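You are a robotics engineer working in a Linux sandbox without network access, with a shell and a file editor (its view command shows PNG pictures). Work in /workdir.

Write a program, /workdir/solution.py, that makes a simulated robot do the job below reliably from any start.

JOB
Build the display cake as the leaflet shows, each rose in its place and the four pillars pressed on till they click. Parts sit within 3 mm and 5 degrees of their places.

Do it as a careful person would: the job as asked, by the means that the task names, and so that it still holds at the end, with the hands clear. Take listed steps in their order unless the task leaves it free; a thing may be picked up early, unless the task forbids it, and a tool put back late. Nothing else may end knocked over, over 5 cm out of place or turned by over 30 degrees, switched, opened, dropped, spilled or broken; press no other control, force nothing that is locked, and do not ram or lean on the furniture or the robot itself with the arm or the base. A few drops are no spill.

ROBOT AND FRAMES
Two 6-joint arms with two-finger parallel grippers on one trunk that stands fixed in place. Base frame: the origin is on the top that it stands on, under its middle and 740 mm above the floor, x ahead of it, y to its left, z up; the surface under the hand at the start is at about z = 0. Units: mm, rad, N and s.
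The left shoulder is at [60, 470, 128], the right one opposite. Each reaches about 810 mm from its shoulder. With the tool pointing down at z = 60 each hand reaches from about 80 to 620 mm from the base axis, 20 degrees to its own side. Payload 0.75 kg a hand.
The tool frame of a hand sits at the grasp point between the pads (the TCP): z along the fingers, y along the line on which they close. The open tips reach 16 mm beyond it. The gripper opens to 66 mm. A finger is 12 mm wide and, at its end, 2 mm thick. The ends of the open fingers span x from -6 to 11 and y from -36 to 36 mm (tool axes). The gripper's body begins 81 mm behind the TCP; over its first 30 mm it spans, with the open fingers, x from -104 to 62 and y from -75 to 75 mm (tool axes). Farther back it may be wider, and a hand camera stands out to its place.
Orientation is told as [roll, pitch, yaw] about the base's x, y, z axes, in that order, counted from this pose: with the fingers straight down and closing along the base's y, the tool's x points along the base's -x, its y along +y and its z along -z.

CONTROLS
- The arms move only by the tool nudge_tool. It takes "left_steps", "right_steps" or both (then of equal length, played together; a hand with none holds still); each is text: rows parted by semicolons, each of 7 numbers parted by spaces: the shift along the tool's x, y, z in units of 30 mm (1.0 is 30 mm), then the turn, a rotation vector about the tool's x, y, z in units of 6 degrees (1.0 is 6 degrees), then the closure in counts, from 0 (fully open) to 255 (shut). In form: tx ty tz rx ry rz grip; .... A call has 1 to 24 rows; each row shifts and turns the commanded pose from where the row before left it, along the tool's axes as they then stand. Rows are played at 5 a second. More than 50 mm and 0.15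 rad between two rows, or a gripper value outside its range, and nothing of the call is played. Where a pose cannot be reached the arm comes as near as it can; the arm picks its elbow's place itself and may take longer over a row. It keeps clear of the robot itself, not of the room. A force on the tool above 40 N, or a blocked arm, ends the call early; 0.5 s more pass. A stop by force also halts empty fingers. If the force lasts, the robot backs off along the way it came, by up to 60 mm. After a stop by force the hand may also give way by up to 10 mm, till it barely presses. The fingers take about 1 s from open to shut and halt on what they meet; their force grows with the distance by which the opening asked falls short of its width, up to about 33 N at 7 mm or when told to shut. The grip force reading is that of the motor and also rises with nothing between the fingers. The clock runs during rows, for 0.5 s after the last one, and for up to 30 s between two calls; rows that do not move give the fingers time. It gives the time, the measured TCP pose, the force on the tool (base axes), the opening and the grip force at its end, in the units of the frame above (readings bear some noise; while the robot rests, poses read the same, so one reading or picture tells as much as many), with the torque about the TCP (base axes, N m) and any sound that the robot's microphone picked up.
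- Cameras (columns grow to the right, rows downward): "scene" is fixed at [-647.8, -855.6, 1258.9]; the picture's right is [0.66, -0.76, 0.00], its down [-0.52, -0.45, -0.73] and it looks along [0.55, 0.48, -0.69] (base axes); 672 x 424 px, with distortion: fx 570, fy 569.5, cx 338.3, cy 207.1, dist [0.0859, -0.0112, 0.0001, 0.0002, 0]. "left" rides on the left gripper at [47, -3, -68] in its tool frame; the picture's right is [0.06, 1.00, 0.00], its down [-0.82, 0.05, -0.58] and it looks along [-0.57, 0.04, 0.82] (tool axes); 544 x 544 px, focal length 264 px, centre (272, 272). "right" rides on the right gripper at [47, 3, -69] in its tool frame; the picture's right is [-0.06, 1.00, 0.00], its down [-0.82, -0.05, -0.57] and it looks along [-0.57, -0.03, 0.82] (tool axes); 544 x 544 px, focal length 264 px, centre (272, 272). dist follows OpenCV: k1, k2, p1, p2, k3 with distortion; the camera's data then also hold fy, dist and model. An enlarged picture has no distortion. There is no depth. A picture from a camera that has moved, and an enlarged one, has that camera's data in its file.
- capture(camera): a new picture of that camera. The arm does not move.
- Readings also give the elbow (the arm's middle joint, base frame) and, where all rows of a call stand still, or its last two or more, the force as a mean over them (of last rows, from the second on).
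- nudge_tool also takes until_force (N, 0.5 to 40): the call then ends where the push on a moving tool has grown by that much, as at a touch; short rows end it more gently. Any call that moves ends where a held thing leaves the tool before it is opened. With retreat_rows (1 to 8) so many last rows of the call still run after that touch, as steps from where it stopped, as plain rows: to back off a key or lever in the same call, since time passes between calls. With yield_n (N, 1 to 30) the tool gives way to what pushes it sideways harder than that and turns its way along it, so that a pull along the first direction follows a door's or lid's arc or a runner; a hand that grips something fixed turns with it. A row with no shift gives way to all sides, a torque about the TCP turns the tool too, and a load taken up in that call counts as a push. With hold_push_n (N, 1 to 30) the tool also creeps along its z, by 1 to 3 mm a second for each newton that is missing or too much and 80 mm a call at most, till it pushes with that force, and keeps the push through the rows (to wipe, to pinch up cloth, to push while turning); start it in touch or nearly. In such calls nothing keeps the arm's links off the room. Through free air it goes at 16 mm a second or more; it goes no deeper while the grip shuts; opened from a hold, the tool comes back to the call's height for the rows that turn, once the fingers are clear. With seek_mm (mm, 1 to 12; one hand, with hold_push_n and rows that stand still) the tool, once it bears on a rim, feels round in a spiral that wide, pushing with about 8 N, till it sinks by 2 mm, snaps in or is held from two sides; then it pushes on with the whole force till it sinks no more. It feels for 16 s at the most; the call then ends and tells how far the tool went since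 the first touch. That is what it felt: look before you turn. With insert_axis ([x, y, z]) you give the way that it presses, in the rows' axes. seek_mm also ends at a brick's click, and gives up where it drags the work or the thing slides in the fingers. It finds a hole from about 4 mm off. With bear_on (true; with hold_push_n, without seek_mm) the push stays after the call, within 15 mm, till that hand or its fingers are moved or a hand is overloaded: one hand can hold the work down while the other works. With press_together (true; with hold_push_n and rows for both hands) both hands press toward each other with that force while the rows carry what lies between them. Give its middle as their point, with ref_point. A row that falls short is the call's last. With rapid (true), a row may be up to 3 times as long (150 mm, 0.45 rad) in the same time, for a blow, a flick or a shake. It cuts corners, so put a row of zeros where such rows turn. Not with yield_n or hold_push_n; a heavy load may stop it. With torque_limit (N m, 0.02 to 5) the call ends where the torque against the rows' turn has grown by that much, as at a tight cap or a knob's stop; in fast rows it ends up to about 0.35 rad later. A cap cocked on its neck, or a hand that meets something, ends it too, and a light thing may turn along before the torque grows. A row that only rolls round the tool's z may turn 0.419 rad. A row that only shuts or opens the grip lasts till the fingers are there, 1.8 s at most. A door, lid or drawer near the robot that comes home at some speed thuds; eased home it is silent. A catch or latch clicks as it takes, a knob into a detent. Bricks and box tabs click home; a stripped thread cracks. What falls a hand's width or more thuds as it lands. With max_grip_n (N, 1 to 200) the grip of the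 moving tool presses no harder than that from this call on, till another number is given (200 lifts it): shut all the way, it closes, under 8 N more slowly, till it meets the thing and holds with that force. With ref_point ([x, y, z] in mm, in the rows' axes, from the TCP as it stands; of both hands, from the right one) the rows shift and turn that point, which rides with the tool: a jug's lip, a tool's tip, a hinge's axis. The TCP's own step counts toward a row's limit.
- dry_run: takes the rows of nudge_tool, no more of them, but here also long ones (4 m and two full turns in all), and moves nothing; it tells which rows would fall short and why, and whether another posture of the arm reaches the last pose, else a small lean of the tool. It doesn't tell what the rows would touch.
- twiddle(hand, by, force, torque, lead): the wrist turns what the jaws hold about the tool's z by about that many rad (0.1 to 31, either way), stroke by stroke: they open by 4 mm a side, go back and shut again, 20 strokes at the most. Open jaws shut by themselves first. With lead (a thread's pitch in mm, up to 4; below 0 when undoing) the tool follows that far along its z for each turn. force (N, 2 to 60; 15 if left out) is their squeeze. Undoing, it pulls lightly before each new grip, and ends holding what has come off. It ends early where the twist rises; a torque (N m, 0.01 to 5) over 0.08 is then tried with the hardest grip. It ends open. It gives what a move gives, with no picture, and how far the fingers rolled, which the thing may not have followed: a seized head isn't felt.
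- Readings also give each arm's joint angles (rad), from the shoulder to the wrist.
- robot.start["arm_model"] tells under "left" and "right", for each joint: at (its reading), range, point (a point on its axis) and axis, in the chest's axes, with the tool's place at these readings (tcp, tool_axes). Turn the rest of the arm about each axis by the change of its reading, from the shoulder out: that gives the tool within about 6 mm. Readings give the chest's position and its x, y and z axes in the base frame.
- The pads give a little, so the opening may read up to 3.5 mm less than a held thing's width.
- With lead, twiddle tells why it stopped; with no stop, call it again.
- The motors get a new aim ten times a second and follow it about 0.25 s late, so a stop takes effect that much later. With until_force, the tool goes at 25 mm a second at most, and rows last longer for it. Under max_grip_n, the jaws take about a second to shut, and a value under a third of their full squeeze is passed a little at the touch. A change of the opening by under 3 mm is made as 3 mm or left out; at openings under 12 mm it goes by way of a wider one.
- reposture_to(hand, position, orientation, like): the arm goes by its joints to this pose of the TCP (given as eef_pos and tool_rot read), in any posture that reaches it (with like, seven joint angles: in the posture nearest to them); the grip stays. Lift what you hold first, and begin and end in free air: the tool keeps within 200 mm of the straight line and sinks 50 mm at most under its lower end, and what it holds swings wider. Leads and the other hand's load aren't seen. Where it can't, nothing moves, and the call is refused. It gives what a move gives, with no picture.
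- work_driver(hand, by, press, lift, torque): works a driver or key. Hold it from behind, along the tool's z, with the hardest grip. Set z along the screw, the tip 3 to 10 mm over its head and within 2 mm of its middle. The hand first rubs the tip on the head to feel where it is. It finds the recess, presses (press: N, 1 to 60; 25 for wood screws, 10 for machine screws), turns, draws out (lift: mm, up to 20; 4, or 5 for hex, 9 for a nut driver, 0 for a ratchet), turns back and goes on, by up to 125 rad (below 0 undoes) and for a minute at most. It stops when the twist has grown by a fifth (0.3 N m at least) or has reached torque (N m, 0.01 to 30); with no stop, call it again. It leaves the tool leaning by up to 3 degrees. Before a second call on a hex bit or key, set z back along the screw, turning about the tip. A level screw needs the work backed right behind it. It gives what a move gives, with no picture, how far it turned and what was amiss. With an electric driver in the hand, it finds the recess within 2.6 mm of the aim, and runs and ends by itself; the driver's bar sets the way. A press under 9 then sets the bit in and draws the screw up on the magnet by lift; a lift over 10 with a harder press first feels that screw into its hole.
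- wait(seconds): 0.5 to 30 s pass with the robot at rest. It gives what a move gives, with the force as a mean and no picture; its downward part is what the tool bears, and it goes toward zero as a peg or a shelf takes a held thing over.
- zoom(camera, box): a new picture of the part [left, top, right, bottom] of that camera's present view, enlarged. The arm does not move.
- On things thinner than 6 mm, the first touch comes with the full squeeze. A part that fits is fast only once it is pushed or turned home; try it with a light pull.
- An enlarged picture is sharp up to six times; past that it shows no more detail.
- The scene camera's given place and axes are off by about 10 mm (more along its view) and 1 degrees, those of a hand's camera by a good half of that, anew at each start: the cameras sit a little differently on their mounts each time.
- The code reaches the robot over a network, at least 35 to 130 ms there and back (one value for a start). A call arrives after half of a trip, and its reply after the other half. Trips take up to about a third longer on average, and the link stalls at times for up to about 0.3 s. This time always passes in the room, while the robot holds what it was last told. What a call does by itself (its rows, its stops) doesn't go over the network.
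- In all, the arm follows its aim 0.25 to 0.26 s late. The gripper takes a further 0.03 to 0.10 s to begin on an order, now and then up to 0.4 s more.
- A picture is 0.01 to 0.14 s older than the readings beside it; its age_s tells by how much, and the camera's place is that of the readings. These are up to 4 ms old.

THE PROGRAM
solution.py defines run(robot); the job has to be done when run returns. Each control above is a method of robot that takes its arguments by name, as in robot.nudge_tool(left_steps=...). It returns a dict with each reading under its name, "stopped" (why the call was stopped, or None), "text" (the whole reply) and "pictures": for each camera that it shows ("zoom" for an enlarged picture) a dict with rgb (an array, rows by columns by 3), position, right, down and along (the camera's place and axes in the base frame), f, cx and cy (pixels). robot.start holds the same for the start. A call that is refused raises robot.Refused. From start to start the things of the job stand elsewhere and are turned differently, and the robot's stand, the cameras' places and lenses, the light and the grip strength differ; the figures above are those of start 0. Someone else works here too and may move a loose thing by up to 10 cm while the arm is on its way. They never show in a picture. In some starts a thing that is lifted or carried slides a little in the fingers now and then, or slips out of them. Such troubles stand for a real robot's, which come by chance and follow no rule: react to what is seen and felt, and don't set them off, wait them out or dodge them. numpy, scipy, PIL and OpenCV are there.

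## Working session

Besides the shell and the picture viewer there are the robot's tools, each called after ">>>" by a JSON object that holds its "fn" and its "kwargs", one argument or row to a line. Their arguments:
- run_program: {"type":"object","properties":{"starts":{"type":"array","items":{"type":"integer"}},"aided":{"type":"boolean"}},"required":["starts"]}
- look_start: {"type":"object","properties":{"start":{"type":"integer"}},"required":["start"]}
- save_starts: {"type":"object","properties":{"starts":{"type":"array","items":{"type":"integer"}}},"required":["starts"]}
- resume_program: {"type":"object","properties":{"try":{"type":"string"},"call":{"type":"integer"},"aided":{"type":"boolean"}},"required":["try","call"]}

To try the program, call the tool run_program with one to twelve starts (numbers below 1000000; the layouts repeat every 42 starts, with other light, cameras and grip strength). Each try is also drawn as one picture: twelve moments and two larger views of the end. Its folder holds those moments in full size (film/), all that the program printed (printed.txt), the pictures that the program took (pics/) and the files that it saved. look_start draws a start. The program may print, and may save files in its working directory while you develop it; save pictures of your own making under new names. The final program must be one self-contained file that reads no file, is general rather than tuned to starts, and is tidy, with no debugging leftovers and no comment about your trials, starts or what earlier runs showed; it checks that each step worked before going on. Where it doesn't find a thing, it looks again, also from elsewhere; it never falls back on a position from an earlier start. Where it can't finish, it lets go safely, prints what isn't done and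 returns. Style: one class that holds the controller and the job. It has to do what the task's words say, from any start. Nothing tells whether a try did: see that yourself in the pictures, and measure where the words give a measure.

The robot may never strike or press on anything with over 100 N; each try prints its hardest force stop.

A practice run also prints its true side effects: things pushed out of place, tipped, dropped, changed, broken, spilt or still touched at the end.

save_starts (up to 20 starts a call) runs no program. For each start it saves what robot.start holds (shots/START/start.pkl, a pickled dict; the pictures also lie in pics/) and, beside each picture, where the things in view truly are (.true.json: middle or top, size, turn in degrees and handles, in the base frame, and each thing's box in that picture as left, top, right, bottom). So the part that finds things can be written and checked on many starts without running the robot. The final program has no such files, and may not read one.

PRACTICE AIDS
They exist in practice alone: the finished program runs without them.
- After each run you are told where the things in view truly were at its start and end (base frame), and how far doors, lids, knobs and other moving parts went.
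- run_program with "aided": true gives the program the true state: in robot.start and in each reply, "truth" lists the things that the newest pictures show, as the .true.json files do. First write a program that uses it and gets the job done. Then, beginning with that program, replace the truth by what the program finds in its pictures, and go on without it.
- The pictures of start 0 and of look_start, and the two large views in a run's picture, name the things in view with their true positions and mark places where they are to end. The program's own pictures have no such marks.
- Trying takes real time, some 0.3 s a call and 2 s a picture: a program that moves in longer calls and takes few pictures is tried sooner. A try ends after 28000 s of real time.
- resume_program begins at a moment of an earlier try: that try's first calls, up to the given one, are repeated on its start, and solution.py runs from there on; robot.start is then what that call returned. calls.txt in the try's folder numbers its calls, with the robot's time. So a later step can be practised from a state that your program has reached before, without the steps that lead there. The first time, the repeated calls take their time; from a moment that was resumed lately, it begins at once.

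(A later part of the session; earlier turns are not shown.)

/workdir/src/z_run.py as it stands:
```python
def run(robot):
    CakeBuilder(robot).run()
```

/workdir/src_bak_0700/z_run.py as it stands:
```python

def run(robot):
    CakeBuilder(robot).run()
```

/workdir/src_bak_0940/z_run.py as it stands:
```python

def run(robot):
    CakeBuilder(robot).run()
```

View /tmp/sheets/four.png

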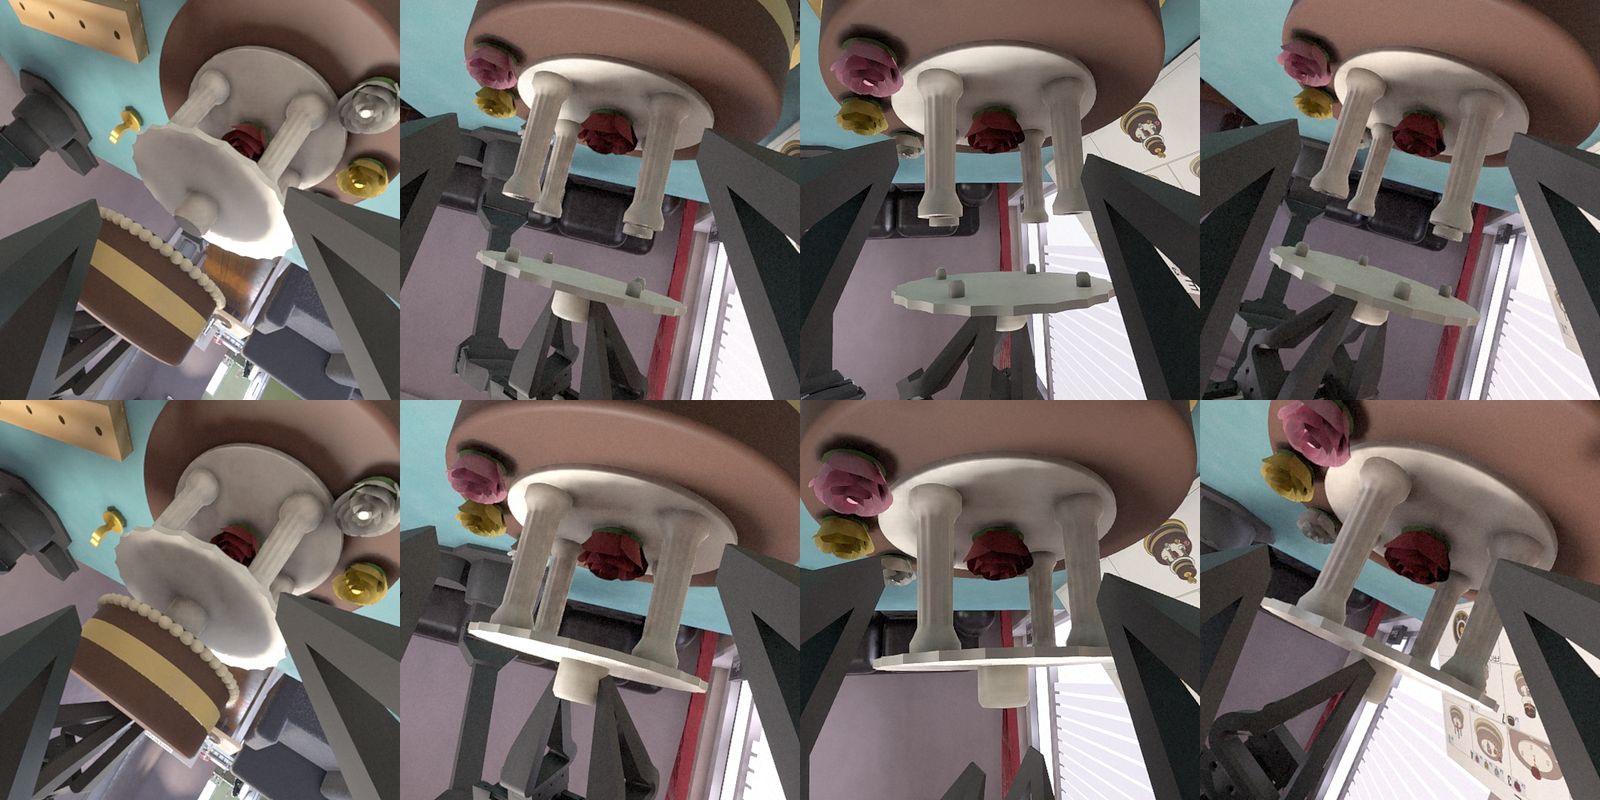

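View /tmp/sheets/37a.png

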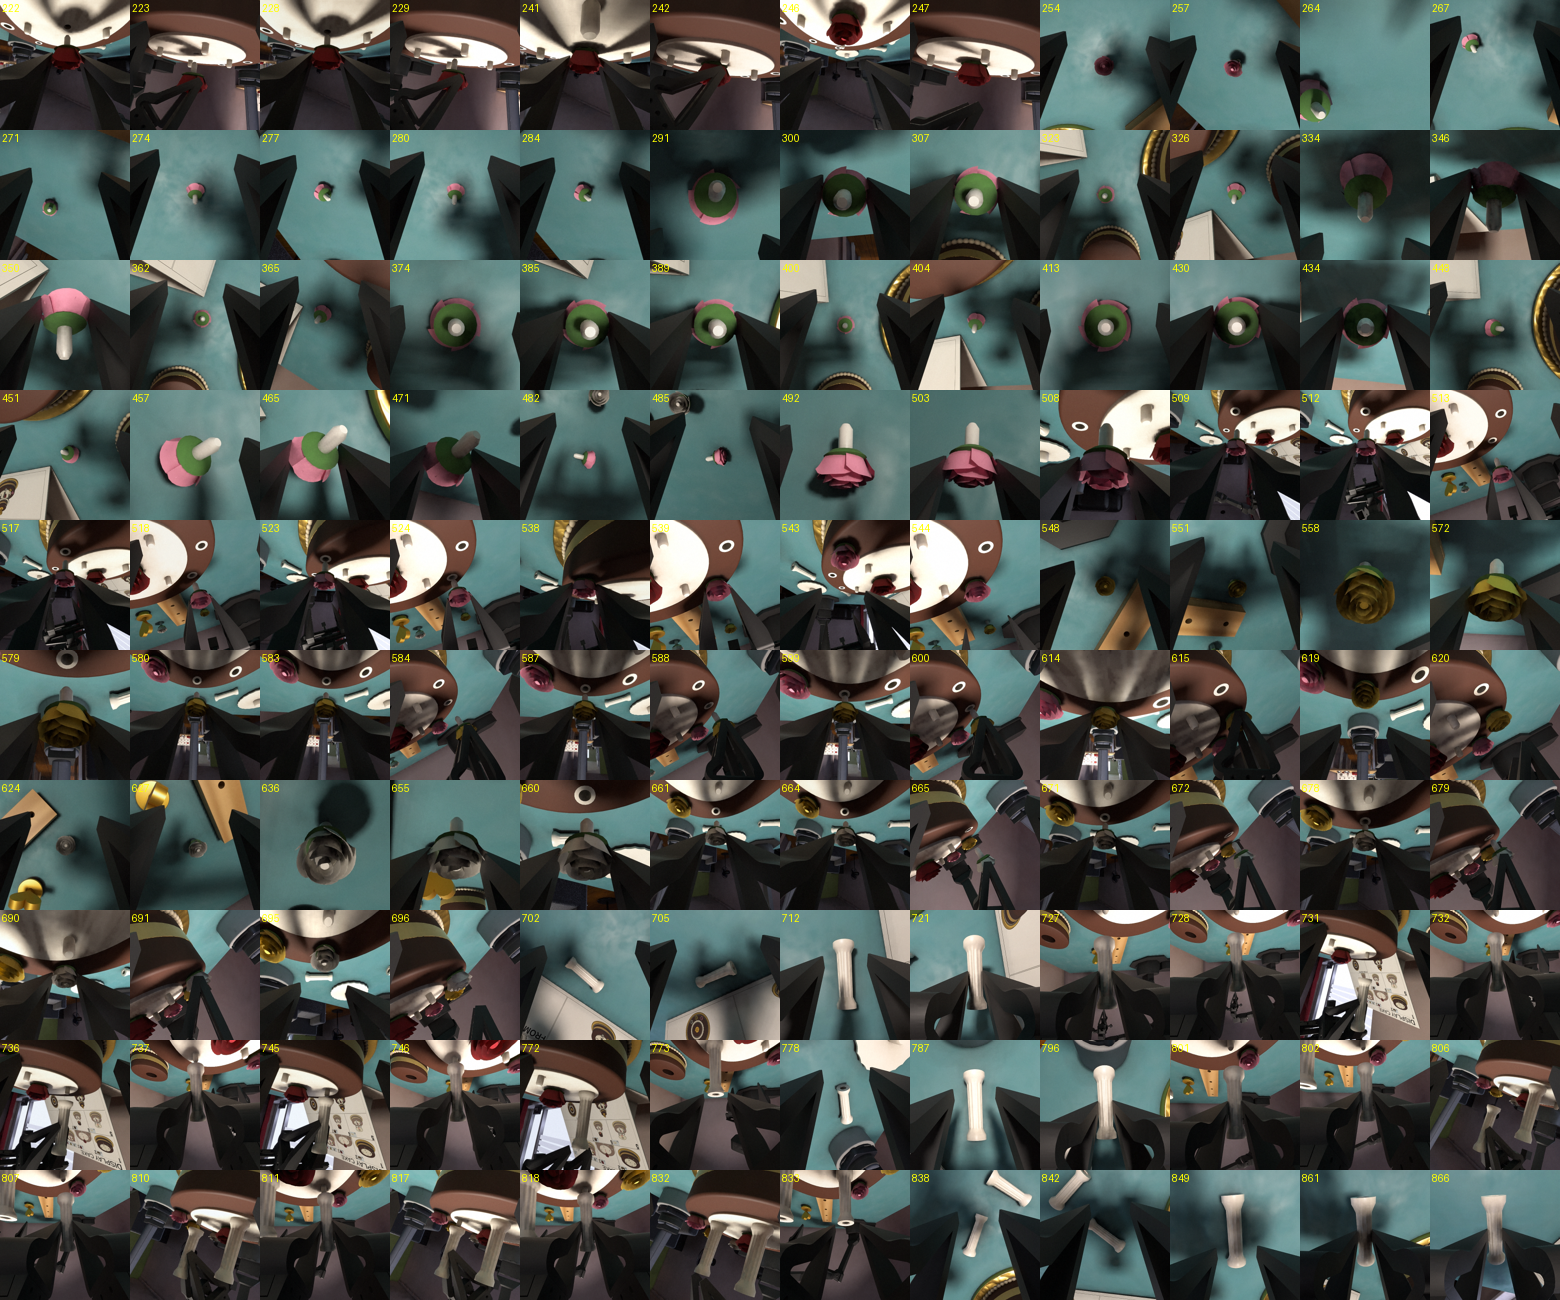

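View /tmp/sheets/37b.png

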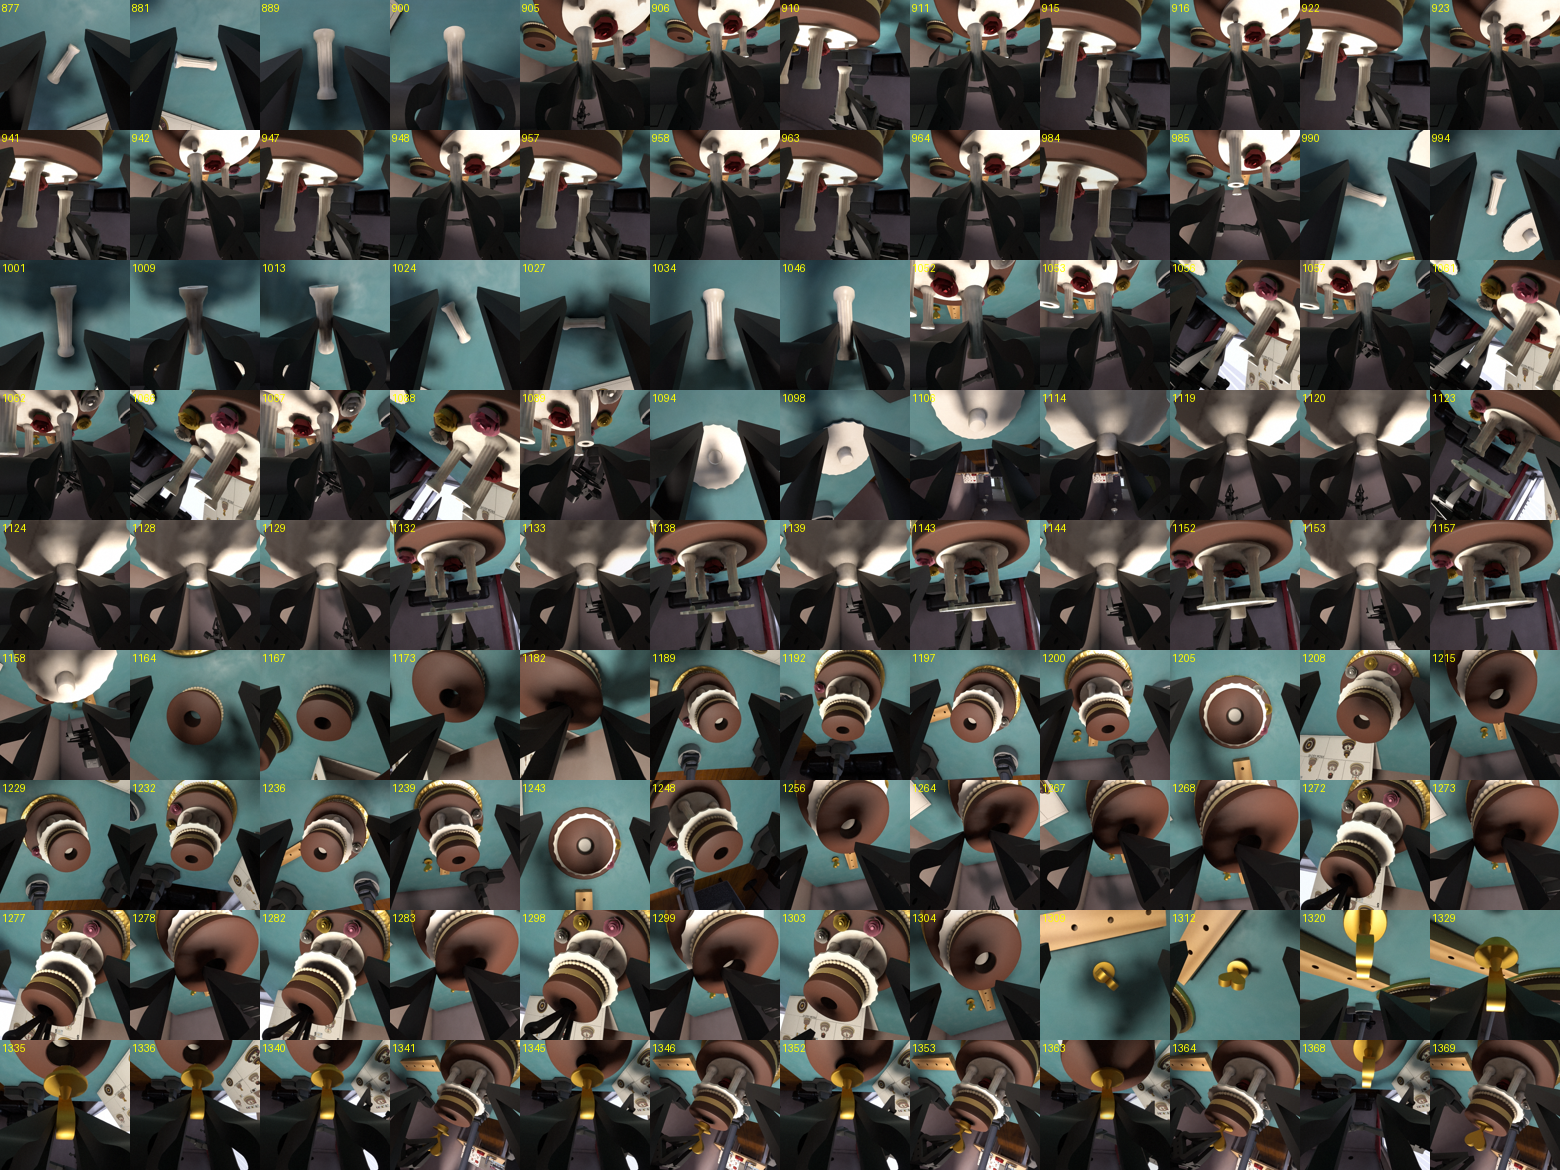

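View /tmp/sheets/38a.png

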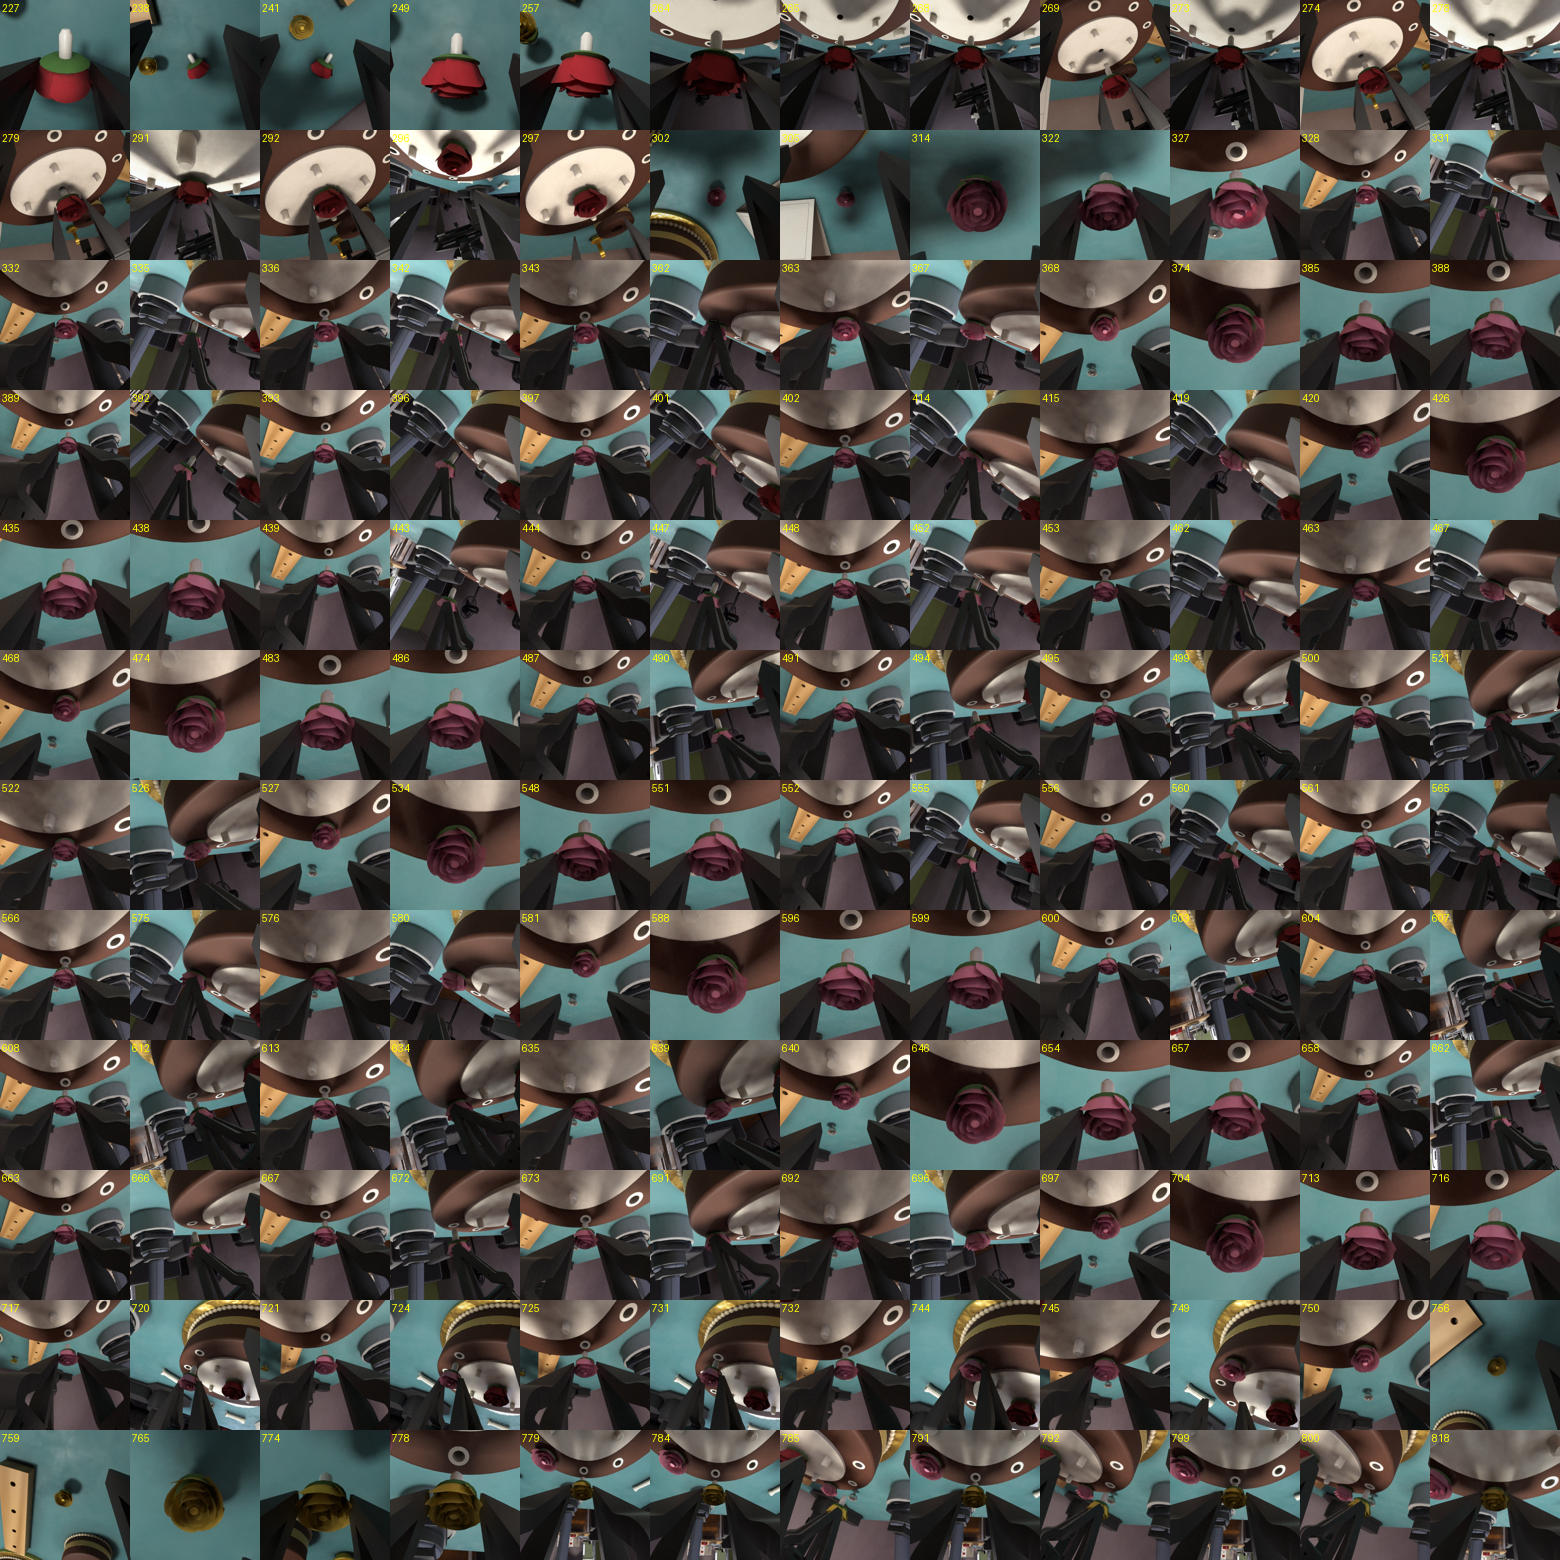

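View /tmp/sheets/38b.png

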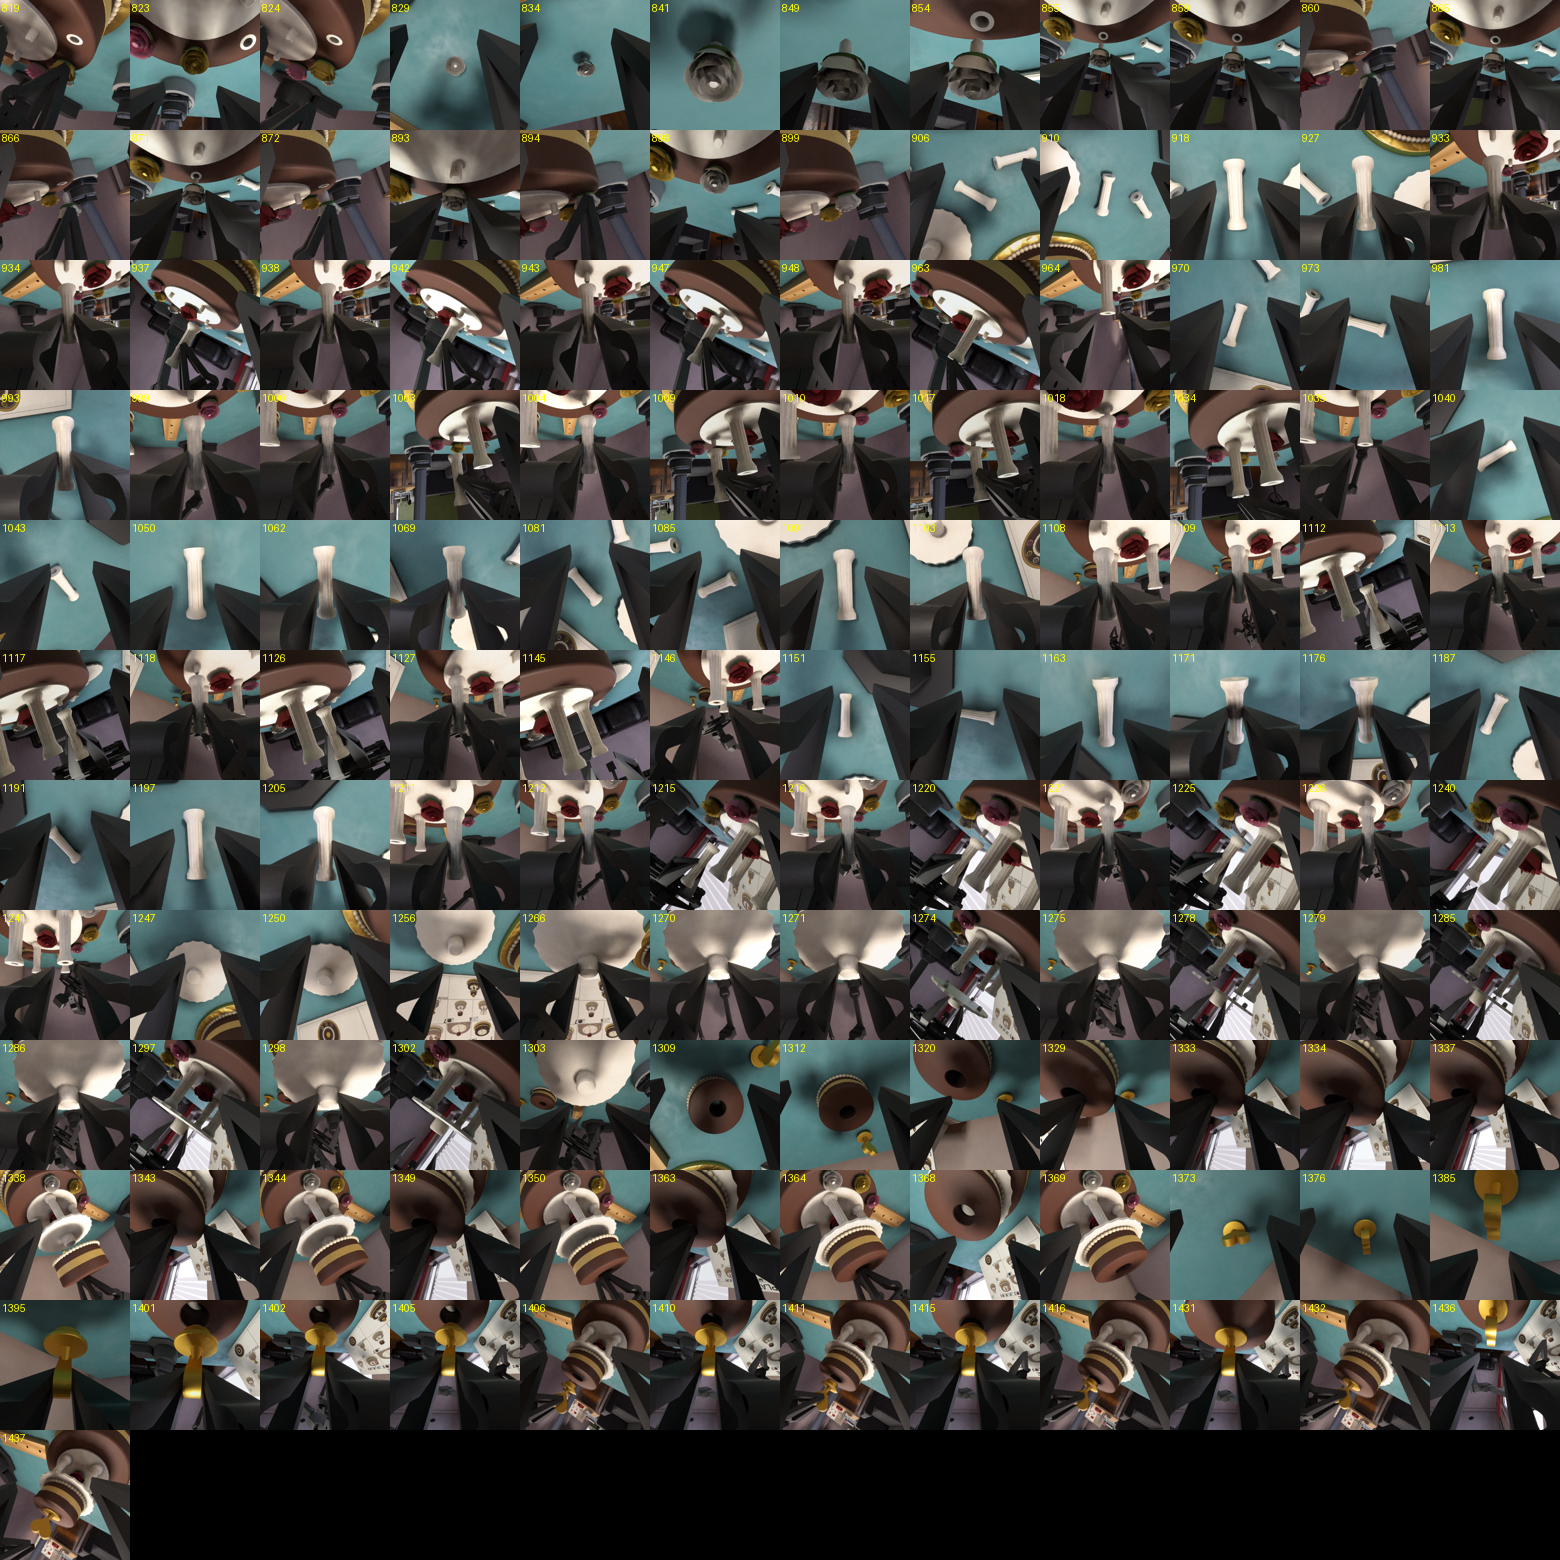

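```bash
cd /workdir; ls src dev; cat dev/mk.sh dev/final.sh; wc -l src/*; grep -n "^    def \|^def \|^class " solution.py
```

```text
dev:
e1.py
e2.py
e3.py
e4.py
e5.py
e6.py
e7.py
e8.py
ed.py
ev.sh
fake.py
final.sh
hooks.py
lib0.py
mk.sh
off.py
sheet.py
t1.py
t10.py
t11.py
t12.py
t13.py
t14.py
t15.py
t16.py
t17.py
t18.py
t19.py
t2.py
t20.py
t21.py
t22.py
t23.py
t24.py
t25.py
t26.py
t27.py
t28.py
t29.py
t3.py
t30.py
t31.py
t32.py
t33.py
t34.py
t35.py
t36.py
t37.py
t38.py
t4.py
t40.py
t41.py
t42.py
t43.py
t44.py
t45.py
t46.py
t47.py
t48.py
t49.py
t5.py
t50.py
t51.py
t52.py
t53.py
t54.py
t55.py
t56.py
t6.py
t60.py
t61.py
t62.py
t63.py
t64.py
t65.py
t66.py
t67.py
t68.py
t69.py
t7.py
t70.py
t71.py
t72.py
t73.py
t74.py
t75.py
t76.py
t77.py
t8.py
t9.py
tr.py
vis0.py
x1.py
x10.py
x11.py
x2.py
x3.py
x4.py
x5.py
x6.py
x7.py
x8.py
x9.py

src:
a_geometry.py
b_shapes.py
c_vision.py
d_finding.py
e_motion.py
f_survey.py
g_handling.py
h_job.py
z_run.py
#!/bin/bash
cd /workdir; cat src/[a-h]_*.py dev/hooks.py dev/$1.py > solution.py; python -m py_compile solution.py
#!/bin/bash
cd /workdir; cat src/[a-h]_*.py src/z_run.py > solution.py
python - <<'P'
import ast,re
s=open('solution.py').read(); t=ast.parse(s); L=s.split('\n')
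print(len(L),'lines; long:',[i+1 for i,l in enumerate(L) if len(l)>120],'trailing:',[i+1 for i,l in enumerate(L) if l!=l.rstrip()],'3 blanks:',s.count('\n\n\n\n'))
names=set()
for n in ast.walk(t):
    if isinstance(n,ast.FunctionDef): names.add(n.name)
    if isinstance(n,ast.Attribute) and isinstance(n.ctx,ast.Store): names.add(n.attr)
    if isinstance(n,ast.Name) and isinstance(n.ctx,ast.Store): names.add(n.id)
    if isinstance(n,ast.alias): names.add(n.asname or n.name)
print('used once:',[n for n in names if len(re.findall(r'\b%s\b'%re.escape(n),s))<2])
for f in ast.walk(t):
    if isinstance(f,ast.FunctionDef):
        st={n.id for n in ast.walk(f) if isinstance(n,ast.Name) and isinstance(n.ctx,ast.Store)}|{a.arg for a in f.args.args}
        ld={n.id for n in ast.walk(f) if isinstance(n,ast.Name) and isinstance(n.ctx,ast.Load)}
        if st-ld-{'_','self'}: print('unused local',f.name,st-ld-{'_'})
        if f.end_lineno-f.lineno>40: print('long',f.name,f.end_lineno-f.lineno)
print('no doc:',[f.name for f in ast.walk(t) if isinstance(f,ast.FunctionDef) and not ast.get_docstring(f) and f.end_lineno-f.lineno>3])
print('colours',[c for c in re.findall(r'^    "(\w+)": \(\d',s,re.M) if s.count('"%s"'%c)<2])
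print(re.findall(r'(?i).*\b(?:trial|debug|todo|pickle|open\(|truth|earlier).*',s))
P
  159 src/a_geometry.py
  218 src/b_shapes.py
  180 src/c_vision.py
  271 src/d_finding.py
  380 src/e_motion.py
  155 src/f_survey.py
  461 src/g_handling.py
   83 src/h_job.py
    2 src/z_run.py
 1909 total
25:def turn(axis, angle):
36:def shift(x=0.0, y=0.0, z=0.0):
44:def twist(step):
52:def untwist(pose):
58:def inverse(pose):
62:def carry(pose, points):
67:def length(vectors):
71:def unit(vectors):
75:def grid(*axes):
80:def among(item, items):
84:def apart(first, last, lever):
89:def between(first, last, count):
120:def arm_links(hand, joints):
129:def arm_joints(hand, tool):
142:def finger_balls(opening):
165:def piece(colour, points, is_round=False, slack=0.0):
173:def lathe(colour, profile, at=(0.0, 0.0), slack=0.0):
180:def box(colour, xs, ys, zs):
184:def rose_shape(colour, size):
186:    def scaled(profile):
193:def rose_crown(rose):
202:def heart_half(side):
207:def finger_shape(opening):
275:def depth_outside(solid, points):
284:def shape_balls(shape):
290:def corners(shape):
294:def middle_of(shape, pose):
299:def span_of(shape):
303:def resting(kind, tilt):
310:def thing(kind, pose, shape=None, score=1.0, is_sure=True):
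314:def merged(things, frame):
330:def grips(width, heights, leans, backs, spins=COARSE, aside=0.0, skews=(0,), room=FINGER_ROOM, is_final=True):
344:def rose_grips(width, height, backs, size):
400:def hsv(rgb):
404:def has_colour(image, colour):
416:def project(view, points):
423:def on_level(view, pixels, height):
430:def sample(image, pixels):
436:def lookup(image, pixels):
441:def covers(shape, eye):
450:def draw(view, shape, pose):
468:def outline_points(view, shape, pose):
494:def find_edges(view, shape, pose, reach):
525:def edge_gaps(edges, pose):
531:def fit_pose(views, shape, pose, spread, reaches=(4, 2, 1, 0.6)):
540:    def moved(x):
543:    def residuals(x):
565:def camera_pose(picture):
573:def heading(pose):
577:def azimuth_of(direction):
581:def tilt_of(pose):
585:def standing(pose):
590:def blobs(mask, least):
597:def pixels_of(mask):
601:def spot_cake(view, last_pose, brightness):
631:def measure_cake(view, last_pose):
640:def trace_cake(views, shape, pose):
642:    def best(pieces, guesses, spread, reaches):
650:def white_balance(view, cake_pose):
658:def crop(view, point, width, size=96):
669:def telling_shape(kind, pose):
675:def colour_match(view, kind, pose):
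690:def outline_match(view, kind, pose):
692:    def directions(image, faint):
702:def shows(view, shape, pose):
709:def judge(views, kind, pose, spread):
721:def guesses_near(view, kind, point, level):
738:def spot(view, others, kind, allowed):
765:def turned_to_pins(views, pose):
767:    def evidence(turned):
773:def table_limits(views):
787:def spot_leaflet(views, low, high):
809:def read_rose_order(view, leaflet):
832:class CakeBuilder:
835:    def __init__(self, robot):
861:    def note(self, reply):
873:    def base_error(self, hand):
877:    def links(self, hand, joints=None):
883:    def tool(self, hand, joints=None):
886:    def eye(self, hand):
890:    def joints_for(self, hand, tool):
898:    def balls(self, hand, joints, opening=None):
911:    def thing_gaps(self, centres, radii, skip=()):
927:    def other_balls(self, hand):
934:    def gaps(self, hand, joints, opening=None, skip=()):
952:    def strain(self, hand, tools, least=1.0, **options):
967:    def rows(self, hand, path):
974:    def joint_line(self, hand, first, last, step):
982:    def play(self, hand, path, **options):
996:    def permits(self, hand, tools):
1002:    def drive(self, hand, joints, step=30):
1006:    def steer(self, hand, tool, step=12):
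1016:    def settle(self, hand, tool, within):
1035:    def route(self, hand, goal):
1070:    def travel(self, hand, tool):
1077:    def grip(self, hand, opening, force=200):
1081:    def rest(self, seconds):
1085:    def park(self, hand):
1101:    def look(self, hand, point=None, width=None):
1117:    def mask(self, view, point=None, skip=()):
1146:    def aims(self, hand, point, distance, elevation, azimuth, roll, pitch):
1153:    def find_cake(self, hand, sightings):
1164:    def calibrate(self, hand, sightings):
1181:    def sight_cake(self, view, sightings):
1211:    def prepare(self):
1225:    def known(self, *kinds):
1228:    def forget(self, items):
1231:    def on_table(self, points):
1235:    def take_viewpoint(self, hand, point, distance, elevation, azimuth=(-180, 180), pitch=(0, 10), across=None,
1254:    def blocked(self, hand, tools, point, clear, skip):
1264:    def overview(self, hand, x, y):
1270:    def loose(self, *kinds):
1273:    def missing(self, kind):
1276:    def adopt(self, fits):
1284:    def collect(self, views):
1292:    def spot_in_block(self, views, kind):
1301:    def showing(self, views, item):
1308:    def spot_near(self, views, kind, points):
1322:    def review(self, views):
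1333:    def survey(self):
1350:    def read_leaflet(self):
1366:    def near_hand(self, point):
1369:    def inspect(self, item):
1392:    def search_table(self, point):
1404:    def take_stock(self):
1413:    def search_on(self, kind, bases, points):
1427:    def locate(self, kind, seat):
1450:    def grip_costs(self, hand, tools, opening, lift, skip=(), least=1.5):
1461:    def takes(self, item, source, is_final):
1474:    def best_move(self, item, takes, target):
1485:    def direct_move(self, item, source, seat):
1488:    def free_poses(self, item, tilt, count):
1494:    def detour(self, item, seat):
1517:    def plan(self, item, seat):
1533:    def push_clear(self, item):
1562:    def holds(self, hand):
1566:    def pick(self, item, move):
1592:    def measure_in_hand(self, hand):
1609:    def let_go(self, hand):
1619:    def lower(self, hand, goal, heights):
1632:    def put_down(self, hand, pose):
1642:    def give_up(self, hand):
1655:    def free_place(self, hand):
1668:    def move_cake(self, pose):
1673:    def follow_cake(self):
1687:    def register(self, views):
1706:    def measure_over_cake(self, hands, item, pose):
1719:    def measure_held(self, hand, hands):
1729:    def handiest_turn(self, hand, place):
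1741:    def watch(self, hand, place):
1762:    def fit_part(self, hand, place):
1792:    def insert(self, hand, hands, place, aside):
1803:    def press(self, hand):
1818:    def sits(self, pose, place, kind, slack=1.0):
1827:    def add(self, kind, place):
1865:    def over(self, height):
1869:    def steps(self, order):
1880:    def build(self):
1894:    def run(self):
1908:def run(robot):
```

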